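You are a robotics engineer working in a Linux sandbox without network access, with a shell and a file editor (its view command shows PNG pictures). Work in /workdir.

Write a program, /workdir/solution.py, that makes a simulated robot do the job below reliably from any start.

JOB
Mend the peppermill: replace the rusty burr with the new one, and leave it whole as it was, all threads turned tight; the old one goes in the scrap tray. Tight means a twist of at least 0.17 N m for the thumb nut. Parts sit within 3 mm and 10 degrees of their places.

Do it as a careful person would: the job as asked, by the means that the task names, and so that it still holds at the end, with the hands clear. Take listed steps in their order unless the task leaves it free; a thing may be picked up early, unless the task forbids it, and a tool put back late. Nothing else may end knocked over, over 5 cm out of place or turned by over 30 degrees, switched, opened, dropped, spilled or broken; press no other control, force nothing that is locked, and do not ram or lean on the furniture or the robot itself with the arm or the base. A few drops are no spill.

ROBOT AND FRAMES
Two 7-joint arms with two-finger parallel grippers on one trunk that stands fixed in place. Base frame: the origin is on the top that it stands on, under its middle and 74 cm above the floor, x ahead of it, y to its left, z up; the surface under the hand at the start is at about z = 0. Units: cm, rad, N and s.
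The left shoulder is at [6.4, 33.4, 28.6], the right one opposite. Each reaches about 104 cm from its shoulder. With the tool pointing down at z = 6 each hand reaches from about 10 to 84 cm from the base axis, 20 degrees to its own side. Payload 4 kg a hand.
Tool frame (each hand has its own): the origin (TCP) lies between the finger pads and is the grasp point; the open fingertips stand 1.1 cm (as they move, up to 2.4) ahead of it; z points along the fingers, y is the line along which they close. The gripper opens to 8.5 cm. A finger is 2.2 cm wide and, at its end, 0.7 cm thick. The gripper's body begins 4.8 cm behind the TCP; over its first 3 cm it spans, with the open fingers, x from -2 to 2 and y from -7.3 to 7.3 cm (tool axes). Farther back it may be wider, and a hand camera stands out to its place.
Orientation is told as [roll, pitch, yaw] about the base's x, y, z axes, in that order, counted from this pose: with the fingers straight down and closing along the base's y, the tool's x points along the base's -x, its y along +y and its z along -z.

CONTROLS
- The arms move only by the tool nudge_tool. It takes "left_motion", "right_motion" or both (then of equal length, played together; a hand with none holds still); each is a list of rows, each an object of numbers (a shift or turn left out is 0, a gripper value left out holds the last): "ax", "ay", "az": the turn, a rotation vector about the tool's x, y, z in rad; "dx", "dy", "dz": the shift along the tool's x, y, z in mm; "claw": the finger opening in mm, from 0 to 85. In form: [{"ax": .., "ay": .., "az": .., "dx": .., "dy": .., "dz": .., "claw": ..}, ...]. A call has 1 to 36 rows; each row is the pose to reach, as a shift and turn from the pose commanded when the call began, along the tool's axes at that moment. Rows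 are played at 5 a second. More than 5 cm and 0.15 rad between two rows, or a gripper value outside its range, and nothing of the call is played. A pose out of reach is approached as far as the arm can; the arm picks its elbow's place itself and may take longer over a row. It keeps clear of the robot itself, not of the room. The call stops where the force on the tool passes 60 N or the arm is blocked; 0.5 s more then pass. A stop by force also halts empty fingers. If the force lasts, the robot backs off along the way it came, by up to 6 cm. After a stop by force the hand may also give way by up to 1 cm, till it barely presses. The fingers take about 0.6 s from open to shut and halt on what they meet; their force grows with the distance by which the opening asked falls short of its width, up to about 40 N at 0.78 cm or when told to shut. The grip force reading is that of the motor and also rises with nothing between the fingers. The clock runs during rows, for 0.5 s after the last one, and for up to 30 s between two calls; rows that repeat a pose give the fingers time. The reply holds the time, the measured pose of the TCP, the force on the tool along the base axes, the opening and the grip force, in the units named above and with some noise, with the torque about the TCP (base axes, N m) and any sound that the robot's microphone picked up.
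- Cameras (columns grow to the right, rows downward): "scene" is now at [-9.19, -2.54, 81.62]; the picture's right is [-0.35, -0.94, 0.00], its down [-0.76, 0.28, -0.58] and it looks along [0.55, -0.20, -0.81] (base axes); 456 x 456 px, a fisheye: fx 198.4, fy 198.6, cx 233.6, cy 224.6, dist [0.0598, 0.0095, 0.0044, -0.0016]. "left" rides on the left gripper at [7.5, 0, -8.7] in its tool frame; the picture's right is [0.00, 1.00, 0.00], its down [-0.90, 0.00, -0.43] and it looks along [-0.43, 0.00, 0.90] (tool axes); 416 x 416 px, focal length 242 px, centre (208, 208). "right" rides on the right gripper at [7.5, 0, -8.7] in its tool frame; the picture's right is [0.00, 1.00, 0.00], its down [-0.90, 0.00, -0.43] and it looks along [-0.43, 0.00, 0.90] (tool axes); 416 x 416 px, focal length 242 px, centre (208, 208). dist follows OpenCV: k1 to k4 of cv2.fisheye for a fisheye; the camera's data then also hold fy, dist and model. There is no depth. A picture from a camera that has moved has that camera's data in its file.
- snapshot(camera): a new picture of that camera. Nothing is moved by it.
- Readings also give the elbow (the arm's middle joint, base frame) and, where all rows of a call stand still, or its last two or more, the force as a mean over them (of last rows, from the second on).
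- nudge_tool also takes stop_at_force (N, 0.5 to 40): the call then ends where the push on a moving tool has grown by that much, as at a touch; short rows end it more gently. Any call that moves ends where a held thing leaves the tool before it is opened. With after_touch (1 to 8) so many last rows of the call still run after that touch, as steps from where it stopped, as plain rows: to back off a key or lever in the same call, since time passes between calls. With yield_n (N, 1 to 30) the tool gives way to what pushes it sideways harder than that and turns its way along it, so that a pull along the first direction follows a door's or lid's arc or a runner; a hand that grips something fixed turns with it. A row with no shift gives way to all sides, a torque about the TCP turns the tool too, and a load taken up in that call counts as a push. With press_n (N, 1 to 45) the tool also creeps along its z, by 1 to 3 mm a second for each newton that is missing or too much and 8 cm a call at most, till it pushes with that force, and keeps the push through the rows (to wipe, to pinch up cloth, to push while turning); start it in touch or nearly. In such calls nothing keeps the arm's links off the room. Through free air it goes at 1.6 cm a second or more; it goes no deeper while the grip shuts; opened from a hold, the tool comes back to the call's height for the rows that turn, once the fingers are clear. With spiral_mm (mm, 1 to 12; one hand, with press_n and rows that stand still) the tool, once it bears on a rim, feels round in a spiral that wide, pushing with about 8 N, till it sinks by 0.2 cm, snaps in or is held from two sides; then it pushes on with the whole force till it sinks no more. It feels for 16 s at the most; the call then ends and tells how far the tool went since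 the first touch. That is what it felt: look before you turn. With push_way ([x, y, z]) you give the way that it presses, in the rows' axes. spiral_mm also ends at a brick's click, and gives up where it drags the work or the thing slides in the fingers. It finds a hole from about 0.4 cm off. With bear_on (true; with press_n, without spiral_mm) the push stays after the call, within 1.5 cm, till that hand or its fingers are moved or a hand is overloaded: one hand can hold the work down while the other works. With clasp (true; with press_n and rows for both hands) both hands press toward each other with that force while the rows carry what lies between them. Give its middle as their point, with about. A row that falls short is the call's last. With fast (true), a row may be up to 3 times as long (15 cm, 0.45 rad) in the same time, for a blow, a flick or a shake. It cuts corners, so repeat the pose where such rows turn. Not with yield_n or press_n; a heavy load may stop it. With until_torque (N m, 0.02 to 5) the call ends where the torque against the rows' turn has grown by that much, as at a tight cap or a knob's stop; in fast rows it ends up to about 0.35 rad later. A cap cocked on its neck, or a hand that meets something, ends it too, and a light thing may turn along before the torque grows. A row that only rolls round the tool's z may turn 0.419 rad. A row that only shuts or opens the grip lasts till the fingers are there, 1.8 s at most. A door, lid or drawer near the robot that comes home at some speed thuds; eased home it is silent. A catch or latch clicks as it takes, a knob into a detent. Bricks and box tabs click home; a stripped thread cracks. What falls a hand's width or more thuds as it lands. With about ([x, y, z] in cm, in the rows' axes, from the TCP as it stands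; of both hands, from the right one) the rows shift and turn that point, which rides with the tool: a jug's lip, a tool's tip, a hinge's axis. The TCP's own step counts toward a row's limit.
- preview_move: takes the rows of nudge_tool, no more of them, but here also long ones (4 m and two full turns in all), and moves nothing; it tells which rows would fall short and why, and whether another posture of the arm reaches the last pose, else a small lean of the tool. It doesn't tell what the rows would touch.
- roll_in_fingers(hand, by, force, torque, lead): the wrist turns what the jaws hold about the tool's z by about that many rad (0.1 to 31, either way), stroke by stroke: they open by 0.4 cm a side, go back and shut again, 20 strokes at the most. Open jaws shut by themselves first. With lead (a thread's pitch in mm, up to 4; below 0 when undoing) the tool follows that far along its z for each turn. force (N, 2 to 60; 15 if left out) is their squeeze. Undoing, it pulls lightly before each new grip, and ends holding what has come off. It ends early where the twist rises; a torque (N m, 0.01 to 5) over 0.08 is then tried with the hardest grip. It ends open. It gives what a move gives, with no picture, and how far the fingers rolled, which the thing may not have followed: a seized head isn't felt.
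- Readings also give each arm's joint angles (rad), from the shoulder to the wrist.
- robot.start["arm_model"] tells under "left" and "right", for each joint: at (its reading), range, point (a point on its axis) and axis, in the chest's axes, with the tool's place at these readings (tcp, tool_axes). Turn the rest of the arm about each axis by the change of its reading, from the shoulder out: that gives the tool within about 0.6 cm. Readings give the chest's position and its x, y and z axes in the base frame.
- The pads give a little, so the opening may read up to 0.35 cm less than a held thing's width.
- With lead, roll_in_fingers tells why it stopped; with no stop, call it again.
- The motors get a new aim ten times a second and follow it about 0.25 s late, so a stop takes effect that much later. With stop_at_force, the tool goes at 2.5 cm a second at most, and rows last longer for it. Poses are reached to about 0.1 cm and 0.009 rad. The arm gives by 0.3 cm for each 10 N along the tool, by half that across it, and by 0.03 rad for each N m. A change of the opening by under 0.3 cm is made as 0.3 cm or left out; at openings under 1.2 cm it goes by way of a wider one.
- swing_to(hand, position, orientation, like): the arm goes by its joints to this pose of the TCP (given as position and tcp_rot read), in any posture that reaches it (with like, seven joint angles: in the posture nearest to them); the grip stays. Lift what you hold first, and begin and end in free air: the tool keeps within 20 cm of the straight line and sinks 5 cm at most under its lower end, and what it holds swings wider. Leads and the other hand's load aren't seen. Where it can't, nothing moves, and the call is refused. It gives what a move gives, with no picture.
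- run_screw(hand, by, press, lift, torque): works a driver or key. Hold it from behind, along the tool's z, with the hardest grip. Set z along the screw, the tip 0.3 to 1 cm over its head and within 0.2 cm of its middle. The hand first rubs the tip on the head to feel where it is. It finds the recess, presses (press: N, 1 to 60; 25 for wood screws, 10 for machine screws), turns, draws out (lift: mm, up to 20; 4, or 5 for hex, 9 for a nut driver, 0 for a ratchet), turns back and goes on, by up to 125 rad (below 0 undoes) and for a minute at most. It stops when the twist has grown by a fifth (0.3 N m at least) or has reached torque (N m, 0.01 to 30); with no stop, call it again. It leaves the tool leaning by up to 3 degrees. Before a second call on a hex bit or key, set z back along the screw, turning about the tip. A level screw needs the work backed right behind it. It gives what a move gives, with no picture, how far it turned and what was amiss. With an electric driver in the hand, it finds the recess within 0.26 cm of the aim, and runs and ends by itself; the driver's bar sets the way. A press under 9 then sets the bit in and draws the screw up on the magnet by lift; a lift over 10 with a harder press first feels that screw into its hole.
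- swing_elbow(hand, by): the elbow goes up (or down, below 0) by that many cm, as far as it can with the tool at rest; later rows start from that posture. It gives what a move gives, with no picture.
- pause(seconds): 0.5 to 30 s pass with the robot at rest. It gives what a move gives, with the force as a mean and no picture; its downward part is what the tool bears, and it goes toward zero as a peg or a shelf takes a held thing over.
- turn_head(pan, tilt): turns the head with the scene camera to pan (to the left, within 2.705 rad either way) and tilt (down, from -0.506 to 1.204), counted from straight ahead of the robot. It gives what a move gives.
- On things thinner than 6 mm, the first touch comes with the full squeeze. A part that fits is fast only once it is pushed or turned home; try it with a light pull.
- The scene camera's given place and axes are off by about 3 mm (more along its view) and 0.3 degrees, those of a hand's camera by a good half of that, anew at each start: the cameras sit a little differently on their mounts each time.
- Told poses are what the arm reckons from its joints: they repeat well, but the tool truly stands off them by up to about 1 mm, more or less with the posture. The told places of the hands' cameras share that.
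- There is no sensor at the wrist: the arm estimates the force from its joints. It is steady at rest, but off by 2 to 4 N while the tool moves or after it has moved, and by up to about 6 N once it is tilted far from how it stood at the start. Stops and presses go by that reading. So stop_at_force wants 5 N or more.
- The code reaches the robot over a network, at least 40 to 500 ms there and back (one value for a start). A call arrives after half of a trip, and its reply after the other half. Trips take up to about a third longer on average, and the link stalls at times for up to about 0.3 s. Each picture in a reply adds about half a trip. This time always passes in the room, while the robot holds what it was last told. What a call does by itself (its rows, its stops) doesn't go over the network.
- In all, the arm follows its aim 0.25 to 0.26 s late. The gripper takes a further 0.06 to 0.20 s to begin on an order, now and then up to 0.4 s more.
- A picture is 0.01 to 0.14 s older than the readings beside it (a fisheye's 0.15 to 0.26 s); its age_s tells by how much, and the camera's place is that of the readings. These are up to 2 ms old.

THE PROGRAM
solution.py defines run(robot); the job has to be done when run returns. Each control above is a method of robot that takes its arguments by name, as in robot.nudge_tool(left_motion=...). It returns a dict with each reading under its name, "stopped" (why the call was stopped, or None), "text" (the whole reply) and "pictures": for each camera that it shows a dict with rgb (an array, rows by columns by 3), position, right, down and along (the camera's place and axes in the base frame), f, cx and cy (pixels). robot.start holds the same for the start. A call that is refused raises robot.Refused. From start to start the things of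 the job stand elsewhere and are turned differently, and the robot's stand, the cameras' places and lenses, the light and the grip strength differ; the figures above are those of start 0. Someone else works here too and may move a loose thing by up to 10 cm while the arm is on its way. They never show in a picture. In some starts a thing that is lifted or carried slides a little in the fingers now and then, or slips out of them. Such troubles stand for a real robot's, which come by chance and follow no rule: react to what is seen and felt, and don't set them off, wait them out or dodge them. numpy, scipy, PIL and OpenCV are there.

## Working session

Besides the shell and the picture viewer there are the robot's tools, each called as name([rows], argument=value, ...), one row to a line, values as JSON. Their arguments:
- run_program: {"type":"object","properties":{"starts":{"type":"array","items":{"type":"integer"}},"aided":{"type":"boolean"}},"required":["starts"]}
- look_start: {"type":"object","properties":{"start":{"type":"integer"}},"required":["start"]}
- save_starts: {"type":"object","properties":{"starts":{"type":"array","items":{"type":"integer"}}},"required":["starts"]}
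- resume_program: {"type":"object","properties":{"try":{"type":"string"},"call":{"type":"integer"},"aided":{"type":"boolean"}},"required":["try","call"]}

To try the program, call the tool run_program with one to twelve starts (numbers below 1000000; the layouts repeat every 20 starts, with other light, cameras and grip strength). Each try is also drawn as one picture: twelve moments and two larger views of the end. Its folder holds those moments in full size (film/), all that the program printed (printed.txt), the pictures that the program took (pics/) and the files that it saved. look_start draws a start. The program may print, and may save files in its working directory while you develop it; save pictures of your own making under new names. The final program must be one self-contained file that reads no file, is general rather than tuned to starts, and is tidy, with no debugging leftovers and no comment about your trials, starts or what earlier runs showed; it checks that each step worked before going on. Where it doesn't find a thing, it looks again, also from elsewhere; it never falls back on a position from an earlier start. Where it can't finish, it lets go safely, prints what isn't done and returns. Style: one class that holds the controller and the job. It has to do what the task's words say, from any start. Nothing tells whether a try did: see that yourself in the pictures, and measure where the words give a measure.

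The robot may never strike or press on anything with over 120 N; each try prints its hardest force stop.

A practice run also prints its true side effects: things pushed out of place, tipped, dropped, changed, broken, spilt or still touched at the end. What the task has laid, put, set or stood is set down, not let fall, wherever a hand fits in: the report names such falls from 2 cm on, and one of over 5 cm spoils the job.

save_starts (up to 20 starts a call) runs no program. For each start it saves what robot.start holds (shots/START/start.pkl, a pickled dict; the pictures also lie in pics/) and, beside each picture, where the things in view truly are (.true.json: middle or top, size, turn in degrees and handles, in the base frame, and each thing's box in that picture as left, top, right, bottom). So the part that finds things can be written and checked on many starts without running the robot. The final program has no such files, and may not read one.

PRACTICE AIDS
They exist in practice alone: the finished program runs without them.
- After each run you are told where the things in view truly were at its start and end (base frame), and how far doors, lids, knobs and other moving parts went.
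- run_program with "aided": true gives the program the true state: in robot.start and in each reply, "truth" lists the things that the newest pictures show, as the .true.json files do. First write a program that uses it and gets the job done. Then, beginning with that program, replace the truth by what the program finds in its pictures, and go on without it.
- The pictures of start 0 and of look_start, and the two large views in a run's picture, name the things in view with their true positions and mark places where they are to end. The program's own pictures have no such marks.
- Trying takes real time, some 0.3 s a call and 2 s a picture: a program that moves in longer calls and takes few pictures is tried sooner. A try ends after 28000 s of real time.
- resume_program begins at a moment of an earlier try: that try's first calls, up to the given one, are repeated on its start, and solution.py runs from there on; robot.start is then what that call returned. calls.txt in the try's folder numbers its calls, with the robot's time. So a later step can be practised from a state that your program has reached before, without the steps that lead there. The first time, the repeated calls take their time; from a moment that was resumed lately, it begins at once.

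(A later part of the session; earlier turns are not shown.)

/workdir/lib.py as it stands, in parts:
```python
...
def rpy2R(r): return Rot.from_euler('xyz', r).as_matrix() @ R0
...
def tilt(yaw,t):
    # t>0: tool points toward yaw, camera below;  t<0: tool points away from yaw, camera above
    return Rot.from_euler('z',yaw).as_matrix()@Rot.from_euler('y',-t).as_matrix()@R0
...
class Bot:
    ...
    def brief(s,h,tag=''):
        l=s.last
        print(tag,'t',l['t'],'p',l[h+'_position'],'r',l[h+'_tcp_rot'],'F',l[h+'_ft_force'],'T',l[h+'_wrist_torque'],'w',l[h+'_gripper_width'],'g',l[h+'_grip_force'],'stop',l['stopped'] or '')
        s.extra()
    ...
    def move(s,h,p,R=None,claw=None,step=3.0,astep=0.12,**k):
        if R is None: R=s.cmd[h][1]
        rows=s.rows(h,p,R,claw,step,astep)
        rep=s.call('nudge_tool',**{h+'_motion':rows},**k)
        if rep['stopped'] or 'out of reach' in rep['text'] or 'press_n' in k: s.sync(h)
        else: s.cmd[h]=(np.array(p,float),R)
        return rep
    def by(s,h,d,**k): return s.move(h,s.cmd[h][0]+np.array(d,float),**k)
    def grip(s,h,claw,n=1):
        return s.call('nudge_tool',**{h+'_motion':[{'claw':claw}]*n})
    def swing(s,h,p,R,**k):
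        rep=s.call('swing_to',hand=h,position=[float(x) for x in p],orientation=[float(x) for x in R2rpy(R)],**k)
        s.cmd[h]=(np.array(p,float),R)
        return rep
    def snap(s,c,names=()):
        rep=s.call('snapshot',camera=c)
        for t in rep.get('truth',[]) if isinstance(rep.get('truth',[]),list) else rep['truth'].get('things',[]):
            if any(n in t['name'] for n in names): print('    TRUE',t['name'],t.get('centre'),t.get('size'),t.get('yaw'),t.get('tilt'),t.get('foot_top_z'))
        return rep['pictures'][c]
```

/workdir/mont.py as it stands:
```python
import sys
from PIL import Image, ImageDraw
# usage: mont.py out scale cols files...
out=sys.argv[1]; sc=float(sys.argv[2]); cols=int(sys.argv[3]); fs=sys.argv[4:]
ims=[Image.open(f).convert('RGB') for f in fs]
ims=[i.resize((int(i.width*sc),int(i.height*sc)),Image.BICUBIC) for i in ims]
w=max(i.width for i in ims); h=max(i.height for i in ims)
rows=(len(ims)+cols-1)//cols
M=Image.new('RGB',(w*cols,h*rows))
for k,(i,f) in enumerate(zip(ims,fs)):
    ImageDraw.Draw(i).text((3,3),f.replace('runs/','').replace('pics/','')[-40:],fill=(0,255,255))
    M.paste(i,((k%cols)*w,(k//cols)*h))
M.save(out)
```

resume_program(try="005_start0", call=11, aided=true)

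```text
start 0: the program ran to its end; ended at 344 s after 61 calls; force stops 0; side effects: none; picture: runs/006_start0/film.png
truly, at the start (base frame, cm): new burr middle [63.1, -22.2, 1.4], turned 57.0 degrees; mill barrel middle [50.0, -21.0, 12.0], turned 0.0 degrees; domed cover middle [50.0, -21.0, 16.9], turned 0.0 degrees; mill crank middle [53.7, -21.0, 20.4], turned 0.0 degrees; thumb nut middle [50.0, -21.0, 20.8], turned 0.0 degrees; mill scrap top [82.2, -15.2, 0.4], turned 19.0 degrees; leaflet middle [30.4, 6.5, 13.3], turned -8.0 degrees
truly, at the end (base frame, cm): new burr middle [63.1, -22.2, 1.4], turned 57.0 degrees; mill barrel middle [28.1, -27.0, 4.0], turned 0.0 degrees; domed cover middle [38.0, -21.9, 1.5], turned 0.0 degrees; mill crank middle [54.0, -34.9, 1.9], turned 0.0 degrees; thumb nut middle [40.1, -34.0, 1.1], turned -21.0 degrees; rusty burr middle [50.0, -20.9, 10.1], turned 1.0 degrees; mill scrap top [82.2, -15.2, 0.4], turned 19.0 degrees; pepper mill base middle [50.0, -20.9, 10.3], turned 1.0 degrees; leaflet middle [30.4, 6.5, 13.3], turned -8.0 degrees; leaflet middle [76.0, 4.1, 13.3], turned 180.0 degrees; scrap tray middle [82.2, -15.2, 1.1], turned 19.0 degrees
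3, 8.0] 1.0 0 [8.0, 16.0]
    TRUE domed cover [50.1, -20.8, 24.9] [5.6, 5.6, 3.0] 0.0 0 [23.4, 26.4]
    TRUE rusty burr [50.0, -20.9, 10.1] [3.4, 3.4, 2.7] 1.0 0 [8.7, 11.4]
down t 306.5 p [37.97, -21.94, 2.16] r [-0.002, 0.009, 0.0] F [-0.7, 0.0, 1.0] T [0.18, 0.04, 0.21] w 5.6 g 39.9 stop stopped in row 8 (right hand): the force on the tool changed by as much as was asked; the commanded pose now lies on the row's line, as far along as the tool got
   > stopped in row 8 (right hand): the force on the tool changed by as much as was asked; the commanded pose now lies on the row's line, as far along as the tool got
    TRUE domed cover [38.0, -21.9, 1.5] [5.6, 5.6, 3.0] 0.0 0 [0.0, 3.0]
    TRUE mill barrel [50.0, -20.9, 12.0] [5.4, 5.3, 8.0] 1.0 0 [8.0, 16.0]
at barrel t 318.8 p [49.96, -20.99, 16.51] r [0.002, 0.0, -0.002] F [-0.2, 1.6, -1.3] T [-0.13, -0.09, 0.27] w 7.49 g 0.0 stop 
grip t 320.7 p [49.96, -20.95, 16.54] r [0.002, 0.0, 0.0] F [-0.1, 1.9, -0.7] T [-0.12, -0.1, 0.24] w 5.27 g 39.7 stop 
    TRUE mill barrel [50.0, -20.9, 12.0] [5.4, 5.3, 8.0] 0.0 0 [8.0, 16.0]
    TRUE domed cover [38.0, -21.9, 1.5] [5.6, 5.6, 3.0] 0.0 0 [0.0, 3.0]
lift t 322.6 p [49.96, -20.94, 17.56] r [0.003, -0.002, 0.0] F [0.5, 0.3, -4.9] T [0.01, 0.03, 0.05] w 5.27 g 39.8 stop 
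lift t 324.2 p [49.99, -21.01, 18.48] r [0.003, -0.002, 0.0] F [-0.2, -0.2, -3.6] T [0.16, -0.08, -0.02] w 5.27 g 40.2 stop 
lift t 325.7 p [49.95, -20.99, 19.56] r [0.003, 0.0, 0.0] F [0.6, 0.4, -3.7] T [0.09, 0.03, 0.12] w 5.27 g 39.4 stop 
    TRUE new burr [63.1, -22.2, 1.4] [3.4, 3.4, 2.7] 57.0 0 [0.0, 2.7]
    TRUE mill barrel [50.0, -20.9, 27.0] [5.4, 5.3, 8.0] 0.0 0 [23.0, 31.0]
    TRUE rusty burr [50.0, -20.9, 10.1] [3.4, 3.4, 2.7] 1.0 0 [8.7, 11.4]
down t 336.3 p [27.98, -27.0, 8.57] r [0.003, 0.0, -0.002] F [0.6, -0.6, 0.1] T [0.16, 0.02, 0.24] w 5.27 g 39.6 stop stopped in row 7 (right hand): the force on the tool changed by as much as was asked; the commanded pose now lies on the row's line, as far along as the tool got
   > stopped in row 7 (right hand): the force on the tool changed by as much as was asked; the commanded pose now lies on the row's line, as far along as the tool got
    TRUE mill barrel [28.1, -27.0, 4.0] [5.4, 5.3, 8.0] 0.0 0 [0.0, 8.0]
    TRUE new burr [63.1, -22.2, 1.4] [3.4, 3.4, 2.7] 57.0 0 [0.0, 2.7]
    TRUE rusty burr [50.0, -20.9, 10.1] [3.4, 3.4, 2.7] 1.0 0 [8.7, 11.4]
    TRUE pepper mill base [50.0, -20.9, 10.3] [12.0, 12.0, 20.6] 1.0 0 [0.0, 20.6]
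```

```bash
cd /workdir; head -36 runs/006_start0/printed.txt | cut -c1-170; python3 mont.py v/a.png 1.4 4 $(ls runs/006_start0/pics/*right.png)
```

```text
down t 254.0 p [40.0, -34.03, 2.72] r [0.002, 0.002, 0.0] F [0.0, -0.2, -0.1] T [0.18, 0.05, 0.19] w 2.45 g 39.9 stop stopped in row 7 (right hand): the force on the tool
   > stopped in row 7 (right hand): the force on the tool changed by as much as was asked; the commanded pose now lies on the row's line, as far along as the tool got
    TRUE thumb nut [40.1, -34.0, 1.1] [2.5, 2.5, 2.2] -21.0 0 [0.0, 2.2]
    TRUE mill crank [53.9, -20.9, 20.1] [9.3, 1.9, 3.7] 1.0 5 [17.8, 22.3]
at crank t 264.9 p [49.94, -20.83, 21.09] r [-0.002, 0.0, 0.019] F [-0.5, -0.3, 0.4] T [0.27, -0.2, 0.22] w 3.47 g 0.0 stop 
grip t 266.2 p [49.93, -20.92, 21.1] r [-0.003, -0.002, 0.017] F [-0.8, -2.5, 0.1] T [0.17, -0.29, 0.2] w 1.87 g 40.0 stop 
    TRUE mill crank [53.9, -20.8, 20.1] [9.3, 1.9, 3.7] 1.0 5 [17.8, 22.3]
lift t 268.1 p [49.94, -20.89, 22.04] r [-0.005, 0.0, 0.016] F [-0.7, -3.3, -3.3] T [0.13, 0.03, 0.1] w 1.87 g 40.3 stop 
lift t 269.7 p [49.95, -20.67, 23.19] r [-0.002, -0.002, 0.019] F [0.0, -0.5, -2.1] T [0.19, 0.04, 0.05] w 1.87 g 39.7 stop 
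lift t 271.3 p [49.9, -20.84, 24.08] r [-0.001, 0.0, 0.018] F [-0.2, 0.6, -2.2] T [0.06, 0.0, 0.17] w 1.87 g 39.4 stop 
    TRUE mill crank [53.8, -20.7, 23.0] [9.3, 1.9, 3.7] 1.0 5 [20.8, 25.3]
    TRUE pepper mill base [50.0, -20.9, 10.3] [12.0, 12.0, 20.6] 1.0 0 [0.0, 20.6]
down t 279.7 p [50.03, -34.97, 2.58] r [0.0, -0.01, 0.002] F [-1.6, -0.9, -0.2] T [0.26, -0.08, 0.22] w 1.87 g 39.7 stop stopped in row 8 (right hand): the force on the t
   > stopped in row 8 (right hand): the force on the tool changed by as much as was asked; the commanded pose now lies on the row's line, as far along as the tool got
    TRUE mill crank [54.0, -34.9, 1.9] [9.3, 1.9, 3.7] 0.0 0 [0.0, 3.7]
    TRUE domed cover [50.0, -20.9, 16.9] [5.6, 5.6, 3.0] 1.0 0 [15.4, 18.4]
at cover t 291.6 p [50.11, -20.86, 17.51] r [-0.002, 0.01, 0.0] F [0.8, -1.0, 0.0] T [0.3, 0.18, 0.32] w 7.56 g 0.0 stop 
grip t 293.5 p [50.11, -20.88, 17.55] r [-0.002, 0.009, 0.0] F [0.3, -1.5, -0.9] T [0.41, 0.07, 0.25] w 5.6 g 39.7 stop 
    TRUE mill barrel [50.0, -20.9, 12.0] [5.4, 5.3, 8.0] 1.0 0 [8.0, 16.0]
    TRUE domed cover [50.1, -20.9, 16.9] [5.6, 5.6, 3.0] 0.0 0 [15.4, 18.4]
lift t 295.4 p [50.08, -20.9, 18.57] r [-0.003, 0.009, 0.0] F [-0.9, -3.3, -3.8] T [0.35, -0.17, 0.03] w 5.6 g 39.5 stop 
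lift t 296.9 p [50.12, -20.88, 19.53] r [-0.002, 0.009, 0.0] F [-0.7, -0.6, -2.2] T [0.06, -0.09, 0.06] w 5.6 g 39.7 stop 
lift t 298.5 p [50.09, -20.87, 20.52] r [-0.003, 0.009, 0.0] F [-0.4, -2.8, -1.1] T [0.23, -0.04, -0.05] w 5.6 g 39.9 stop 
    TRUE new burr [63.1, -22.2, 1.4] [3.4, 3.4, 2.7] 57.0 0 [0.0, 2.7]
    TRUE mill barrel [50.0, -20.9, 12.0] [5.4, 5.3, 8.0] 1.0 0 [8.0, 16.0]
    TRUE domed cover [50.1, -20.8, 24.9] [5.6, 5.6, 3.0] 0.0 0 [23.4, 26.4]
    TRUE rusty burr [50.0, -20.9, 10.1] [3.4, 3.4, 2.7] 1.0 0 [8.7, 11.4]
down t 306.5 p [37.97, -21.94, 2.16] r [-0.002, 0.009, 0.0] F [-0.7, 0.0, 1.0] T [0.18, 0.04, 0.21] w 5.6 g 39.9 stop stopped in row 8 (right hand): the force on the tool
   > stopped in row 8 (right hand): the force on the tool changed by as much as was asked; the commanded pose now lies on the row's line, as far along as the tool got
    TRUE domed cover [38.0, -21.9, 1.5] [5.6, 5.6, 3.0] 0.0 0 [0.0, 3.0]
    TRUE mill barrel [50.0, -20.9, 12.0] [5.4, 5.3, 8.0] 1.0 0 [8.0, 16.0]
at barrel t 318.8 p [49.96, -20.99, 16.51] r [0.002, 0.0, -0.002] F [-0.2, 1.6, -1.3] T [-0.13, -0.09, 0.27] w 7.49 g 0.0 stop 
grip t 320.7 p [49.96, -20.95, 16.54] r [0.002, 0.0, 0.0] F [-0.1, 1.9, -0.7] T [-0.12, -0.1, 0.24] w 5.27 g 39.7 stop 
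    TRUE mill barrel [50.0, -20.9, 12.0] [5.4, 5.3, 8.0] 0.0 0 [8.0, 16.0]
    TRUE domed cover [38.0, -21.9, 1.5] [5.6, 5.6, 3.0] 0.0 0 [0.0, 3.0]
lift t 322.6 p [49.96, -20.94, 17.56] r [0.003, -0.002, 0.0] F [0.5, 0.3, -4.9] T [0.01, 0.03, 0.05] w 5.27 g 39.8 stop 
```

View /workdir/v/a.png

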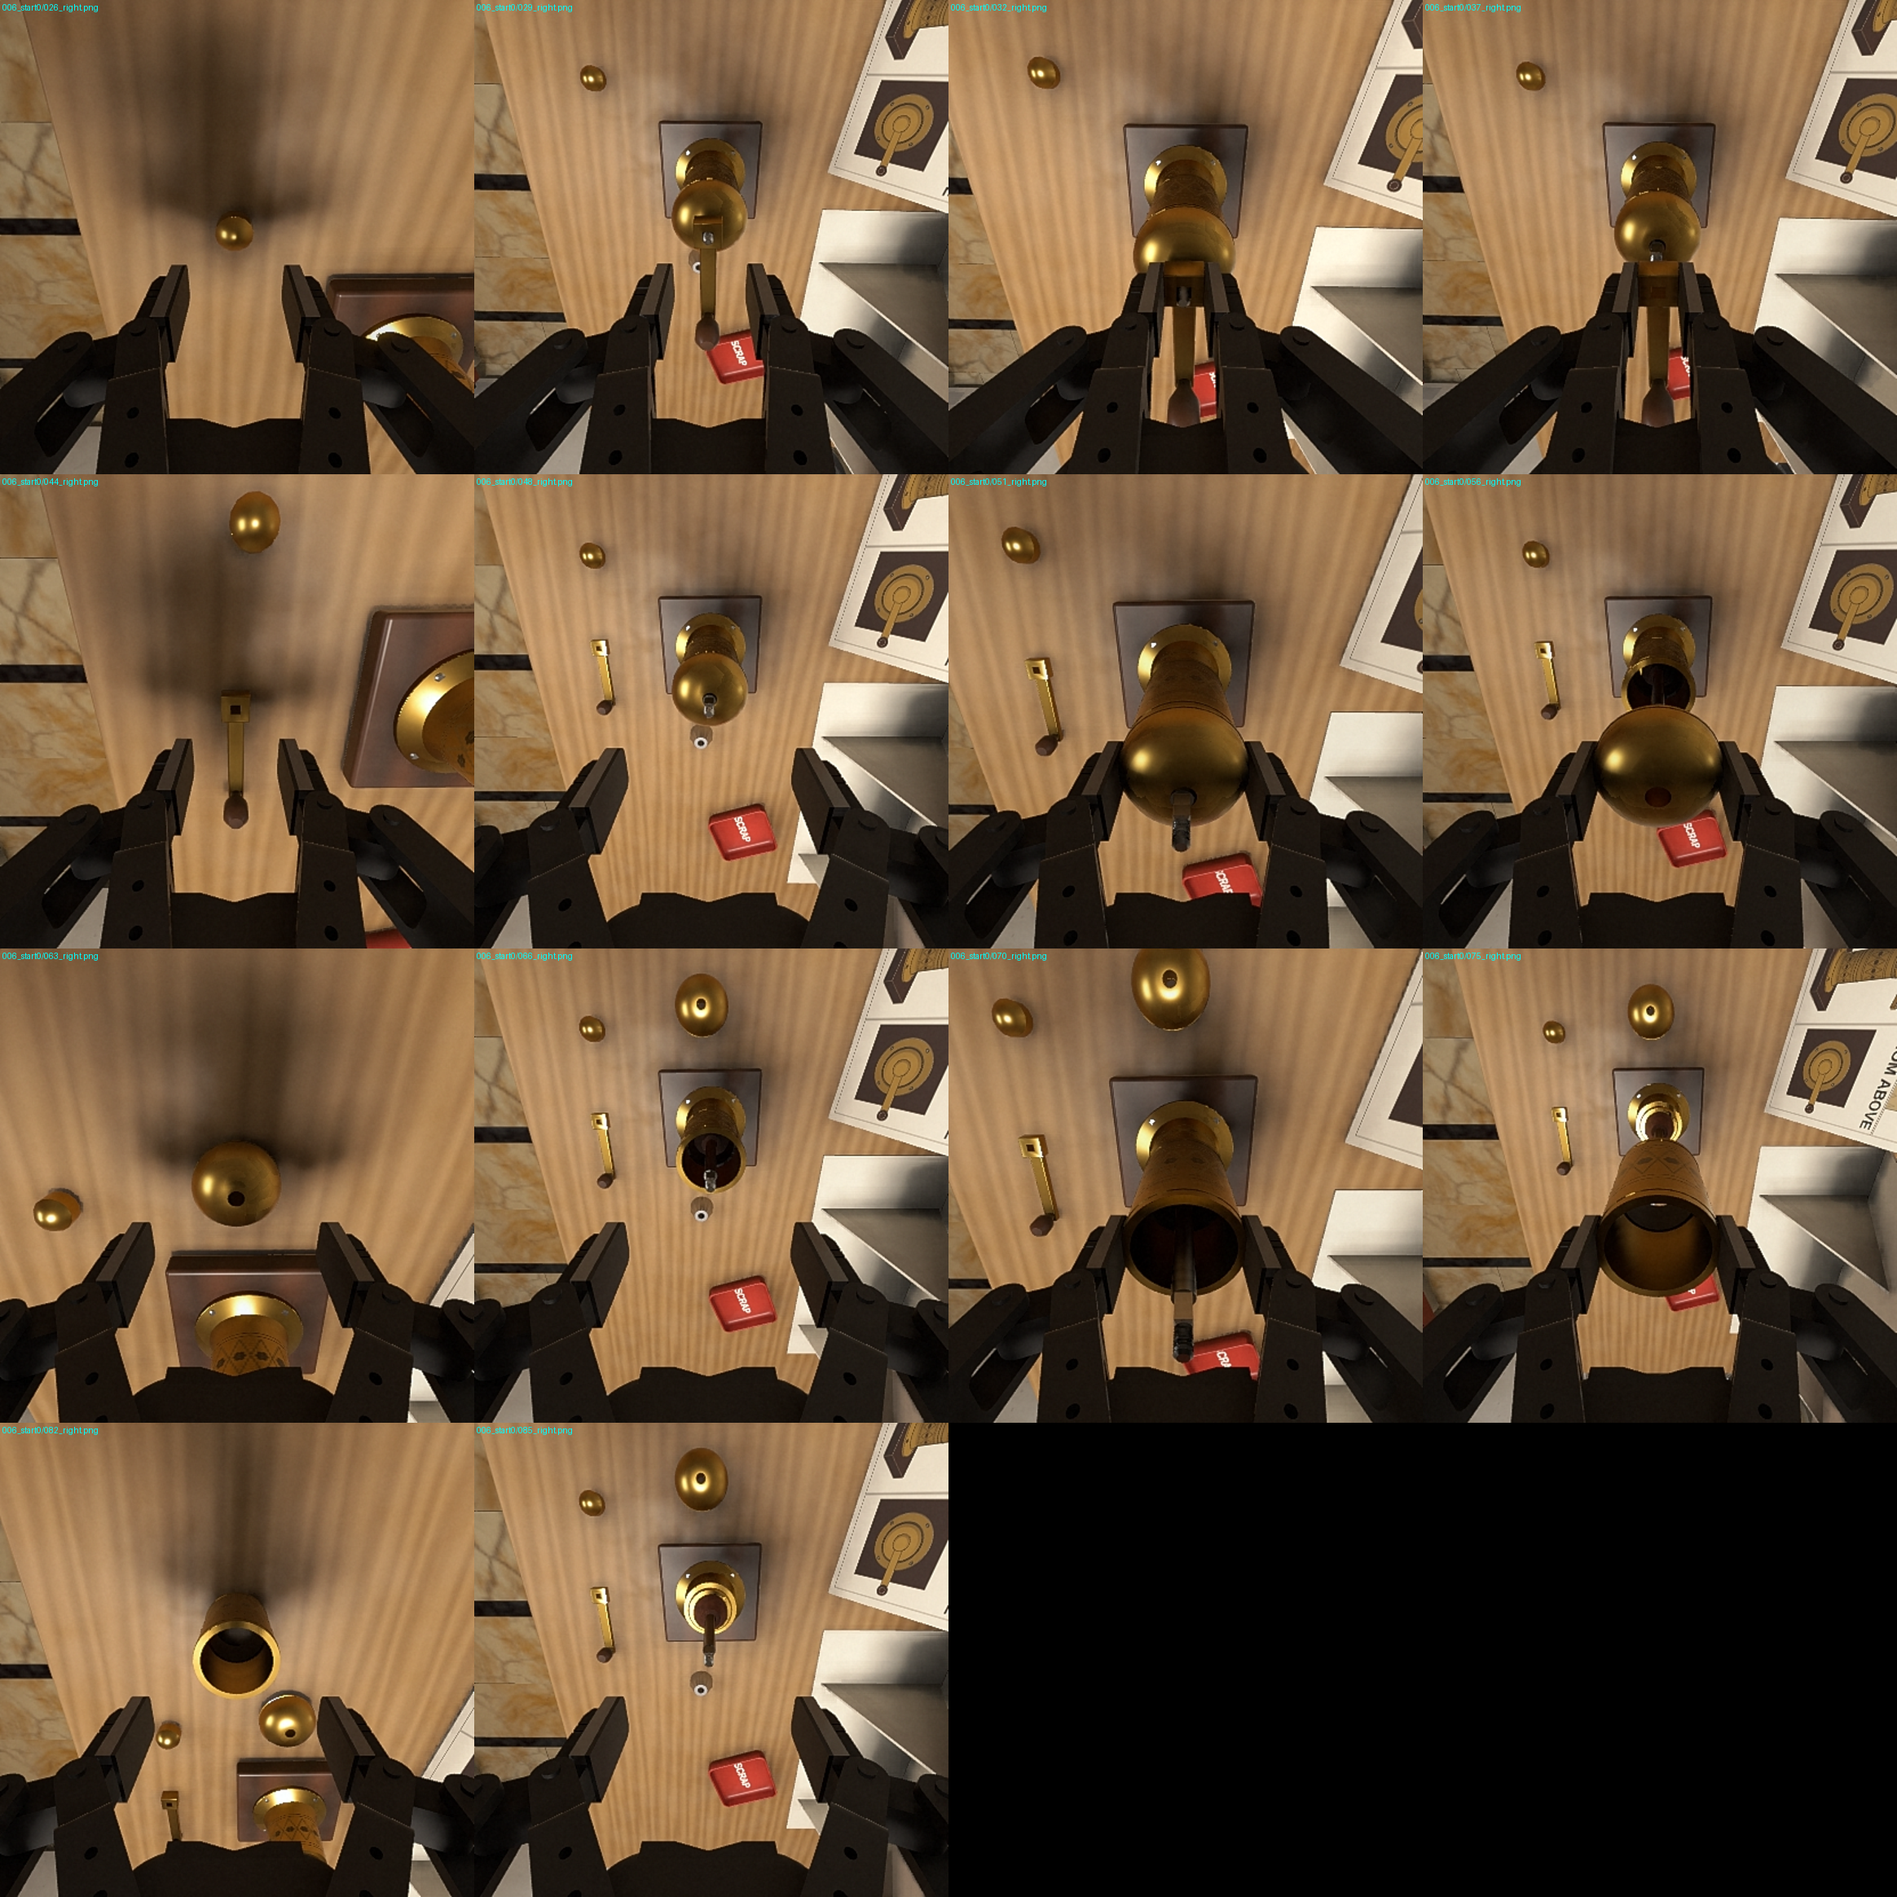

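```bash
cd /workdir; cat > k0.py <<'EOF'
import pickle, numpy as np
from scipy.spatial.transform import Rotation as Rot
np.set_printoptions(precision=3,suppress=True)
for st in (0,7):
  d=pickle.load(open(f'shots/{st}/start.pkl','rb'))
  for h in ('left','right'):
    m=d['arm_model'][h]
    P=np.array(m['point']);A=np.array(m['axis']);at=np.array(m['at'])
    R=np.eye(3);t=np.zeros(3)
    print(h)
    for i in range(7):
        print(i,R@P[i]+t,R@A[i])
        Ri=Rot.from_rotvec(A[i]*(0-at[i])).as_matrix()
        t=R@(P[i]-Ri@P[i])+t; R=R@Ri
    print('tcp',R@np.array(m['tcp'])+t,(R@np.array(m['tool_axes']).T).T)
EOF
python3 k0.py
```

```text
left
0 [  6.    33.   -12.83] [ 0.  0. -1.]
1 [ 6.001 33.538  0.   ] [0. 1. 0.]
2 [ 6.003 34.173 21.038] [-0. -0.  1.]
3 [ 6.002 33.534 42.078] [ 0.  1. -0.]
4 [ 5.996 32.902 62.921] [-0.  0.  1.]
5 [ 5.998 32.883 73.517] [ 0.  1. -0.]
6 [ 6.004 32.864 90.267] [-0.  0.  1.]
tcp [  6.002  32.861 104.467] [[-1. -0. -0.]
 [ 0. -1.  0.]
 [-0.  0.  1.]]
right
0 [  6.   -33.   -12.83] [0. 0. 1.]
1 [  6.004 -33.538   0.   ] [0. 1. 0.]
2 [  6.004 -34.178  21.043] [-0. -0. -1.]
3 [  6.007 -33.542  42.079] [0. 1. 0.]
4 [  6.005 -32.903  62.917] [-0.  0. -1.]
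5 [  6.012 -32.886  73.508] [0. 1. 0.]
6 [  6.009 -32.865  90.248] [-0.  0. -1.]
tcp [  6.006 -32.868 104.458] [[-1.  0.  0.]
 [-0. -1. -0.]
 [ 0. -0.  1.]]
left
0 [  6.    33.   -12.83] [ 0.  0. -1.]
1 [ 6.002 33.542  0.   ] [0. 1. 0.]
2 [ 6.001 34.179 21.044] [ 0. -0.  1.]
3 [ 5.999 33.538 42.075] [-0.  1. -0.]
4 [ 5.993 32.897 62.922] [-0.  0.  1.]
5 [ 5.999 32.879 73.515] [-0.  1. -0.]
6 [ 5.997 32.861 90.255] [-0.  0.  1.]
tcp [  5.999  32.858 104.465] [[-1. -0. -0.]
 [ 0. -1.  0.]
 [-0.  0.  1.]]
right
0 [  6.   -33.   -12.83] [0. 0. 1.]
1 [  6.003 -33.539   0.   ] [0. 1. 0.]
2 [  6.    -34.171  21.041] [ 0.  0. -1.]
3 [  5.991 -33.538  42.078] [0. 1. 0.]
4 [  5.984 -32.905  62.927] [ 0.  0. -1.]
5 [  5.983 -32.888  73.521] [ 0.  1. -0.]
6 [  5.987 -32.863  90.271] [ 0. -0. -1.]
tcp [  5.985 -32.865 104.471] [[-1.  0. -0.]
 [-0. -1.  0.]
 [-0.  0.  1.]]
```

```bash
cd /workdir; cat > kin.py <<'EOF'
L1,L2,L3=42.08,31.43,30.95
QMAX=np.array([3.054,2.199,3.054,2.531,3.054,2.042,3.054])
def zyz(R,s):
    b=s*np.arccos(np.clip(R[...,2,2],-1,1))
    return np.arctan2(s*R[...,1,2],s*R[...,0,2]), b, np.arctan2(s*R[...,2,1],-s*R[...,2,0])
def ik(h,p,R,phi):
    """all postures for swivel angles phi: q (4,n,7), elbow (n,3), wrist"""
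    sg=1 if h=='left' else -1
    S=np.array([6,33*sg,28.58]); W=np.array(p)-L3*R[:,2]
    d=np.linalg.norm(W-S); n=(W-S)/d
    c=(d*d-L1*L1-L2*L2)/(2*L1*L2)
    if abs(c)>=1: return None
    t4=np.arccos(c); a=(L1*L1-L2*L2+d*d)/(2*d); r=np.sqrt(L1*L1-a*a)
    u=np.array([0,0,1.])-n*n[2]; u/=np.linalg.norm(u); v=np.cross(n,u)
    E=S+a*n+r*(np.cos(phi)[:,None]*u+np.sin(phi)[:,None]*v)
    z3=(E-S)/L1; f=(W-E)/L2; y3=np.cross(z3,f); y3/=np.linalg.norm(y3,axis=1)[:,None]
    R3=np.stack([np.cross(y3,z3),y3,z3],-1); R4=np.stack([np.cross(y3,f),y3,f],-1)
    Rw=np.swapaxes(R4,1,2)@(R@np.diag([-1,-1,1.]))
    Q=[]
    for s1 in (1,-1):
        for s2 in (1,-1):
            a1,a2,a3=zyz(R3,s1); a5,a6,a7=zyz(Rw,s2)
            Q.append(np.stack([-sg*a1,a2,sg*a3,np.full_like(a1,t4),sg*a5,a6,sg*a7],-1))
    return np.array(Q),E,W
EOF
cat lib.py kin.py > lk.py; cat > k1.py <<'EOF'
from lk import *
np.set_printoptions(precision=2,suppress=True,linewidth=200)
for st in range(20):
    d=pickle.load(open(f'shots/{st}/start.pkl','rb'))
    print(st,np.array(d['left_joint angles']),np.array(d['right_joint angles']))
d=pickle.load(open(f'shots/0/start.pkl','rb'))
phi=np.linspace(-3,3,601)
for h in ('left','right'):
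    Q,E,W=ik(h,d[h+'_position'],rpy2R(d[h+'_tcp_rot']),phi)
    e=np.abs(Q-d[h+'_joint angles']).max(-1); i=np.unravel_index(e.argmin(),e.shape); print(i,phi[i[1]],Q[i],E[i[1]],d[h+'_elbow'])
phi=np.linspace(-1.2,1.2,25)
for h,M in (('right',(50,-21)),('right',(55,-16)),('left',(55,36)),('right',(14,5)),('left',(14,5))):
    for t in (0.65,-1.1):
        s=''
        for yaw in np.arange(-180,180,15):
            ms=[]
            for z in (10,26):
                o=ik(h,[*M,z],tilt(np.radians(yaw+(180 if t<0 else 0)),t),phi)
                if o is None: ms.append(np.full((4,len(phi)),-1.)); continue
                ms.append((QMAX-np.abs(o[0])).min(-1))
            m=np.minimum(*ms).max()
            s+=' %d:%.1f'%(yaw,m) if m>0.1 else ' -'
        print(h,M,t,s)
EOF
python3 k1.py
```

```text
0 [ 0.81  0.35  0.06  0.91 -0.02  1.88  2.38] [ 1.4  -0.38  0.89  1.57  0.3   1.81  2.68]
1 [-0.13  0.01  0.11  1.41  0.    1.73 -2.91] [ 0.89  0.41  0.05  1.21 -0.02  1.52  2.3 ]
2 [-0.21  0.12  0.44  1.5  -0.05  1.53 -2.5 ] [ 0.81  0.65  0.03  0.81 -0.02  1.68  2.35]
3 [-0.11  0.29  0.59  1.32 -0.16  1.58 -2.46] [ 0.75  0.57  0.03  0.89 -0.02  1.69  2.42]
4 [ 0.64  0.62 -0.27  0.68  0.16  1.86  2.32] [ 1.28 -0.3   0.61  1.55  0.18  1.83  2.5 ]
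5 [ 0.36  0.4  -0.33  1.25  0.13  1.51  2.46] [ 1.66 -0.22  0.96  1.59  0.18  1.68  2.44]
6 [ 0.85  0.37  0.1   0.91 -0.04  1.87  2.37] [ 1.78 -0.59  0.92  1.65  0.48  1.84  2.33]
7 [ 0.39  0.02 -0.14  1.52  0.    1.6   2.61] [ 0.54  0.1  -0.07  1.38  0.01  1.66  2.54]
8 [ 0.71  0.21  0.04  1.21 -0.01  1.72  2.47] [ 1.9  -0.49  1.1   1.57  0.45  1.79  2.39]
9 [-0.14 -0.02  0.15  1.37  0.01  1.78 -2.85] [ 0.85  0.39  0.03  1.04 -0.01  1.7   2.31]
10 [-0.07  0.01  0.14  1.51 -0.    1.61 -2.93] [ 0.85  0.4   0.02  1.04 -0.01  1.7   2.3 ]
11 [-0.1   0.09  0.52  1.45 -0.04  1.62 -2.52] [ 0.75  0.57  0.03  0.84 -0.01  1.73  2.42]
12 [-0.05 -0.01  0.23  1.37  0.    1.78 -2.86] [ 0.84  0.43 -0.01  0.87  0.    1.84  2.29]
13 [ 0.09  0.22  0.71  1.34 -0.14  1.63 -2.55] [ 0.85  0.4   0.06  0.89 -0.02  1.86  2.34]
14 [ 0.19  0.17  0.73  1.39 -0.11  1.63 -2.61] [ 0.86  0.41  0.05  0.88 -0.02  1.84  2.32]
15 [ 0.07  0.12  0.61  1.39 -0.07  1.65 -2.61] [ 0.92  0.51  0.02  0.76 -0.01  1.87  2.24]
16 [ 0.56  0.43 -0.08  0.96  0.03  1.76  2.52] [ 1.3  -0.21  0.69  1.62  0.14  1.68  2.54]
17 [ 1.07 -0.19  0.53  1.57  0.1   1.74  2.61] [ 0.41  0.19 -0.31  1.46  0.06  1.5   2.42]
18 [-0.47  0.39 -1.24  1.43  0.36  1.58  2.4 ] [ 0.18  0.07 -0.41  1.53  0.03  1.54  2.55]
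19 [ 0.48  0.47 -0.31  0.91  0.14  1.78  2.42] [ 1.91 -0.47  1.14  1.57  0.43  1.76  2.41]
(np.int64(0), np.int64(303)) 0.03000000000000025 [ 0.81  0.35  0.06  0.91 -0.02  1.88  2.38] [16.   22.42 68.06] [16.41, 22.89, 68.09]
(np.int64(2), np.int64(363)) 0.6299999999999999 [ 1.42 -0.36  0.92  1.55  0.29  1.81  2.67] [  3.79 -47.61  67.98] [4.11, -48.21, 67.79]
right (50, -21) 0.65  - - - - -120:0.2 -105:0.4 -90:0.6 -75:0.8 -60:0.7 -45:0.5 -30:0.4 -15:0.2 0:0.1 15:0.1 30:0.1 45:0.2 60:0.4 75:0.5 90:0.7 105:0.8 120:0.6 135:0.4 150:0.2 -
right (50, -21) -1.1  - - - - - -105:0.2 -90:0.5 -75:0.8 -60:0.8 -45:0.5 -30:0.3 - - - - - 60:0.3 75:0.5 90:0.7 105:0.8 120:0.5 135:0.2 - -
right (55, -16) 0.65  - - - - - -105:0.2 -90:0.4 -75:0.6 -60:0.9 -45:0.8 -30:0.6 -15:0.5 0:0.3 15:0.3 30:0.3 45:0.4 60:0.5 75:0.7 90:0.8 105:0.8 120:0.5 135:0.3 - -
right (55, -16) -1.1  - - - - - - -90:0.2 -75:0.6 -60:0.9 -45:0.8 -30:0.5 -15:0.3 0:0.1 - - 45:0.2 60:0.4 75:0.6 90:0.9 105:0.8 120:0.4 - - -
left (55, 36) 0.65  - - - - -120:0.3 -105:0.5 -90:0.7 -75:0.8 -60:0.7 -45:0.5 -30:0.4 -15:0.3 0:0.2 15:0.2 30:0.3 45:0.4 60:0.6 75:0.8 90:0.8 105:0.6 120:0.4 135:0.2 - -
left (55, 36) -1.1  - - - - - -105:0.3 -90:0.6 -75:0.9 -60:0.7 -45:0.4 -30:0.2 - - - 30:0.1 45:0.3 60:0.5 75:0.8 90:0.8 105:0.5 120:0.1 - - -
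right (14, 5) 0.65  -180:0.7 -165:0.5 -150:0.4 -135:0.3 -120:0.2 -105:0.1 -90:0.1 -75:0.2 -60:0.3 -45:0.5 -30:0.6 -15:0.7 0:0.5 15:0.3 30:0.2 - - - - - 120:0.1 135:0.3 150:0.4 165:0.6
right (14, 5) -1.1  -180:0.6 -165:0.4 -150:0.1 - - - - - - -45:0.3 -30:0.5 -15:0.8 0:0.6 15:0.4 30:0.2 - - - - - - 135:0.3 150:0.5 165:0.7
left (14, 5) 0.65  -180:0.5 -165:0.4 -150:0.2 - - - - - - - - - 0:0.2 15:0.3 30:0.5 45:0.6 60:0.5 75:0.4 90:0.3 105:0.3 120:0.3 135:0.4 150:0.5 165:0.6
left (14, 5) -1.1  -180:0.6 -165:0.5 -150:0.3 -135:0.2 - - - - - - - -15:0.1 0:0.3 15:0.5 30:0.7 45:0.5 60:0.3 75:0.1 - - - - 150:0.2 165:0.4
```

```bash
cd /workdir; tail -3 runs/006_start0/calls.txt; cat >> kin.py <<'EOF'
def best_q(b,h,p,R):
    phi=np.linspace(-1.2,1.2,49)
    Q,E,W=ik(h,p,R,phi)
    m=(QMAX-np.abs(Q)).min(-1)
    cur=np.array(b.last[h+'_joint angles'])
    sc=np.minimum(m,0.5)*10-0.3*np.abs(Q-cur).sum(-1)-np.abs(phi)
    i=np.unravel_index(sc.argmax(),sc.shape)
    return [float(x) for x in Q[i]]
def tip(w): return 1.1+math.sqrt(5.715**2-(w/2-0.53)**2)-4.34
def burr_pose(c,yaw,t,back=0.5,clear=0.15):
    R=tilt(yaw,t); f=np.array([math.cos(yaw),math.sin(yaw),0])
    corner=np.array(c,float)-back*f+[0,0,clear]
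    return corner-R@np.array([1.1,0,tip(3.3)]),R
EOF
cat > ex1.py <<'EOF'
def run(robot):
    b=Bot(robot); h='right'
    M=np.array([50,-20.93,0.])
    yaw=1.57;t=0.55
    p,R=burr_pose(M+[0,0,8.7],yaw,t)
    b.move(h,M+[0,-8,36])
    b.swing(h,p+[0,-8,22],R,like=best_q(b,h,p+[0,-8,22],R)); b.brief(h); print(b.last[h+'_joint angles'])
    b.snap(h,['burr']); b.snap('left');b.snap('scene')
    b.move(h,p+[0,-5,3],claw=55); b.brief(h); print(b.last[h+'_joint angles'])
    b.snap(h)
    b.move(h,p+[0,0,1]);b.move(h,p,stop_at_force=6); b.brief(h); b.snap(h)
    b.grip(h,0); b.brief(h,'grip'); b.snap(h,['rusty','base']); b.snap('left')
    for i in range(7):
        b.by(h,[0,0,2],step=0.5); b.brief(h,'lift'); 
        if i in (0,4,6): b.snap(h,['rusty','base'])
    print(b.last[h+'_joint angles'])
    b.by(h,[0,0,4])
    T=np.array([82.2,-15.2,0.4])
    p,R=burr_pose(T,0.7,t)
    b.move(h,p+[0,0,25],R); b.brief(h); print(b.last[h+'_joint angles'])
    b.move(h,p+[0,0,6]);b.snap(h,['rusty'])
    b.move(h,p+[0,0,1]);b.move(h,p-[0,0,0.8],stop_at_force=6,step=0.2); b.brief(h)
    b.grip(h,50); b.by(h,[0,0,8]); b.snap(h,['rusty','tray'])
    N=np.array([63.1,-22.2,0])
    p,R=burr_pose(N,yaw,t)
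    b.move(h,p+[5,-3,12],R); b.snap(h)
    b.move(h,p+[0,-2,4]); b.snap(h)
    b.move(h,p+[0,0,1]);b.move(h,p,stop_at_force=6); b.brief(h); b.snap(h)
    b.grip(h,0); b.brief(h,'grip'); b.snap(h,['new'])
    b.by(h,[0,0,3],step=1); b.snap(h,['new'])
    b.by(h,[0,0,21])
    p,R=burr_pose(M+[0,0,22],yaw,t)
    b.move(h,p); b.brief(h); b.snap(h,['new','base'])
EOF
cat lib.py kin.py ex1.py > solution.py
```

```text
70 341.1 s nudge_tool
71 343.5 s nudge_tool
72 343.7 s snapshot
```

resume_program(try="006_start0", call=71, aided=true)

```text
start 0: the program ran to its end; ended at 409 s after 46 calls; force stops 0; side effects: none; picture: runs/007_start0/film.png
truly, at the start (base frame, cm): new burr middle [63.1, -22.2, 1.4], turned 57.0 degrees; mill barrel middle [50.0, -21.0, 12.0], turned 0.0 degrees; domed cover middle [50.0, -21.0, 16.9], turned 0.0 degrees; mill crank middle [53.7, -21.0, 20.4], turned 0.0 degrees; thumb nut middle [50.0, -21.0, 20.8], turned 0.0 degrees; mill scrap top [82.2, -15.2, 0.4], turned 19.0 degrees; leaflet middle [30.4, 6.5, 13.3], turned -8.0 degrees
truly, at the end (base frame, cm): new burr middle [63.1, -22.0, 1.4], turned 67.0 degrees; mill barrel middle [28.1, -27.0, 4.0], turned 0.0 degrees; domed cover middle [38.0, -21.9, 1.5], turned 0.0 degrees; mill crank middle [54.0, -34.9, 1.9], turned 0.0 degrees; thumb nut middle [40.1, -34.0, 1.1], turned -21.0 degrees; rusty burr middle [82.2, -15.1, 1.8], turned -47.0 degrees; mill scrap top [82.4, -15.2, 0.4], turned 19.0 degrees; pepper mill base middle [50.0, -20.9, 10.3], turned 1.0 degrees; leaflet middle [30.4, 6.5, 13.3], turned -8.0 degrees; leaflet middle [76.0, 4.1, 13.3], turned 180.0 degrees; scrap tray middle [82.4, -15.2, 1.1], turned 19.0 degrees
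40.2 stop 
lift t 371.9 p [50.02, -21.71, 17.48] r [0.002, -0.548, 1.571] F [-1.0, -1.3, -3.0] T [0.35, -0.16, -0.01] w 3.4 g 39.5 stop 
lift t 373.4 p [50.01, -21.71, 19.44] r [0.002, -0.548, 1.571] F [-0.8, -3.2, -3.3] T [0.7, -0.25, -0.02] w 3.4 g 39.4 stop 
lift t 375.0 p [50.0, -21.67, 21.47] r [0.002, -0.55, 1.571] F [-0.6, 0.7, -3.0] T [0.05, -0.22, 0.05] w 3.4 g 39.1 stop 
    TRUE rusty burr [50.0, -20.9, 20.0] [3.4, 3.4, 2.7] 3.0 0 [18.7, 21.4]
    TRUE pepper mill base [50.0, -20.9, 10.3] [12.0, 12.0, 20.6] 1.0 0 [0.0, 20.6]
lift t 376.9 p [49.98, -21.77, 23.48] r [0.002, -0.548, 1.571] F [1.4, -1.1, -4.0] T [0.45, 0.04, 0.19] w 3.4 g 39.4 stop 
lift t 378.5 p [49.95, -21.74, 25.53] r [0.002, -0.548, 1.571] F [-0.1, -1.8, -2.6] T [0.39, -0.11, 0.03] w 3.4 g 39.4 stop 
    TRUE rusty burr [49.9, -20.9, 24.1] [3.4, 3.4, 2.7] 3.0 0 [22.7, 25.5]
    TRUE pepper mill base [50.0, -20.9, 10.3] [12.0, 12.0, 20.6] 1.0 0 [0.0, 20.6]
[-0.405, 0.449, -0.421, 1.656, -0.414, 1.121, -1.36]
 t 383.2 p [81.59, -15.66, 28.23] r [0.002, -0.548, 0.7] F [-1.1, -0.8, -1.4] T [0.26, -0.14, -0.07] w 3.4 g 40.1 stop 
[0.098, 0.874, -0.026, 0.728, -0.311, 1.093, -2.471]
    TRUE rusty burr [82.2, -15.1, 7.8] [3.4, 3.4, 2.7] -47.0 0 [6.4, 9.2]
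 t 389.7 p [81.59, -15.7, 3.12] r [-0.002, -0.55, 0.7] F [-0.3, -0.1, 0.0] T [0.15, -0.14, -0.01] w 3.4 g 39.7 stop stopped in row 9 (right hand): the force on the tool changed by as much as was asked; the commanded pose now lies on the row's line, as far along as the tool got
   > stopped in row 9 (right hand): the force on the tool changed by as much as was asked; the commanded pose now lies on the row's line, as far along as the tool got
    TRUE rusty burr [82.2, -15.1, 1.8] [3.4, 3.4, 2.7] -47.0 0 [0.4, 3.1]
    TRUE scrap tray [82.4, -15.2, 1.1] [10.0, 10.0, 2.2] 19.0 0 [0.0, 2.2]
 t 399.9 p [63.08, -23.03, 2.74] r [0.005, -0.557, 1.569] F [-1.9, -2.4, -1.2] T [0.38, -0.15, 0.05] w 5.0 g 0.1 stop 
grip t 402.0 p [63.1, -23.04, 2.8] r [0.003, -0.557, 1.571] F [-1.6, -4.0, -1.0] T [0.54, -0.14, 0.07] w 3.17 g 40.4 stop 
    TRUE new burr [63.1, -22.0, 1.4] [3.4, 3.4, 2.7] 66.0 0 [0.0, 2.7]
    TRUE new burr [63.1, -22.0, 1.4] [3.4, 3.4, 2.7] 67.0 0 [0.0, 2.7]
 t 408.1 p [49.95, -21.77, 24.75] r [0.002, -0.557, 1.569] F [0.6, -1.6, -0.5] T [0.35, -0.11, 0.17] w 0.0 g 32.0 stop 
    TRUE new burr [63.1, -22.0, 1.4] [3.4, 3.4, 2.7] 67.0 0 [0.0, 2.7]
    TRUE pepper mill base [50.0, -20.9, 10.3] [12.0, 12.0, 20.6] 1.0 0 [0.0, 20.6]
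```

```bash
cd /workdir; cat runs/007_start0/printed.txt | cut -c1-190|head -30; python3 mont.py v/a.png 1.1 4 $(ls runs/007_start0/pics/*.png)
```

```text
 t 357.5 p [49.94, -29.72, 33.43] r [-0.003, -0.548, 1.574] F [-1.2, -0.2, -0.2] T [0.02, -0.13, -0.08] w 7.52 g 0.1 stop 
[-0.56, 0.405, -0.408, 1.443, -0.386, 1.433, -1.321]
    TRUE new burr [63.1, -22.2, 1.4] [3.4, 3.4, 2.7] 57.0 0 [0.0, 2.7]
    TRUE rusty burr [50.0, -20.9, 10.1] [3.4, 3.4, 2.7] 1.0 0 [8.7, 11.4]
 t 360.8 p [49.97, -26.75, 14.42] r [-0.002, -0.55, 1.574] F [-0.9, 0.0, -1.6] T [0.18, -0.11, 0.17] w 5.53 g 0.1 stop 
[-0.496, 0.634, -0.408, 1.78, -0.394, 0.895, -1.148]
 t 363.5 p [49.95, -21.73, 11.4] r [-0.002, -0.548, 1.572] F [-0.6, -1.5, 0.6] T [0.24, -0.14, 0.1] w 5.53 g 0.1 stop 
grip t 365.8 p [50.0, -21.77, 11.45] r [0.002, -0.548, 1.571] F [0.1, -1.5, 0.2] T [0.25, -0.1, 0.26] w 3.4 g 40.1 stop 
    TRUE rusty burr [50.0, -20.9, 10.1] [3.4, 3.4, 2.7] 3.0 0 [8.7, 11.4]
    TRUE pepper mill base [50.0, -20.9, 10.3] [12.0, 12.0, 20.6] 1.0 0 [0.0, 20.6]
lift t 368.2 p [49.99, -21.74, 13.43] r [0.002, -0.548, 1.569] F [0.7, -0.5, -4.1] T [0.24, -0.07, 0.06] w 3.4 g 39.6 stop 
    TRUE rusty burr [50.0, -20.9, 12.0] [3.4, 3.4, 2.7] 3.0 0 [10.7, 13.4]
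    TRUE pepper mill base [50.0, -20.9, 10.3] [12.0, 12.0, 20.6] 1.0 0 [0.0, 20.6]
lift t 370.1 p [50.0, -21.71, 15.45] r [0.002, -0.548, 1.571] F [1.1, -1.8, -4.2] T [0.57, 0.04, 0.07] w 3.4 g 40.2 stop 
lift t 371.9 p [50.02, -21.71, 17.48] r [0.002, -0.548, 1.571] F [-1.0, -1.3, -3.0] T [0.35, -0.16, -0.01] w 3.4 g 39.5 stop 
lift t 373.4 p [50.01, -21.71, 19.44] r [0.002, -0.548, 1.571] F [-0.8, -3.2, -3.3] T [0.7, -0.25, -0.02] w 3.4 g 39.4 stop 
lift t 375.0 p [50.0, -21.67, 21.47] r [0.002, -0.55, 1.571] F [-0.6, 0.7, -3.0] T [0.05, -0.22, 0.05] w 3.4 g 39.1 stop 
    TRUE rusty burr [50.0, -20.9, 20.0] [3.4, 3.4, 2.7] 3.0 0 [18.7, 21.4]
    TRUE pepper mill base [50.0, -20.9, 10.3] [12.0, 12.0, 20.6] 1.0 0 [0.0, 20.6]
lift t 376.9 p [49.98, -21.77, 23.48] r [0.002, -0.548, 1.571] F [1.4, -1.1, -4.0] T [0.45, 0.04, 0.19] w 3.4 g 39.4 stop 
lift t 378.5 p [49.95, -21.74, 25.53] r [0.002, -0.548, 1.571] F [-0.1, -1.8, -2.6] T [0.39, -0.11, 0.03] w 3.4 g 39.4 stop 
    TRUE rusty burr [49.9, -20.9, 24.1] [3.4, 3.4, 2.7] 3.0 0 [22.7, 25.5]
    TRUE pepper mill base [50.0, -20.9, 10.3] [12.0, 12.0, 20.6] 1.0 0 [0.0, 20.6]
[-0.405, 0.449, -0.421, 1.656, -0.414, 1.121, -1.36]
 t 383.2 p [81.59, -15.66, 28.23] r [0.002, -0.548, 0.7] F [-1.1, -0.8, -1.4] T [0.26, -0.14, -0.07] w 3.4 g 40.1 stop 
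[0.098, 0.874, -0.026, 0.728, -0.311, 1.093, -2.471]
    TRUE rusty burr [82.2, -15.1, 7.8] [3.4, 3.4, 2.7] -47.0 0 [6.4, 9.2]
 t 389.7 p [81.59, -15.7, 3.12] r [-0.002, -0.55, 0.7] F [-0.3, -0.1, 0.0] T [0.15, -0.14, -0.01] w 3.4 g 39.7 stop stopped in row 9 (right hand): the force on the tool changed by as much as
   > stopped in row 9 (right hand): the force on the tool changed by as much as was asked; the commanded pose now lies on the row's line, as far along as the tool got
    TRUE rusty burr [82.2, -15.1, 1.8] [3.4, 3.4, 2.7] -47.0 0 [0.4, 3.1]
```

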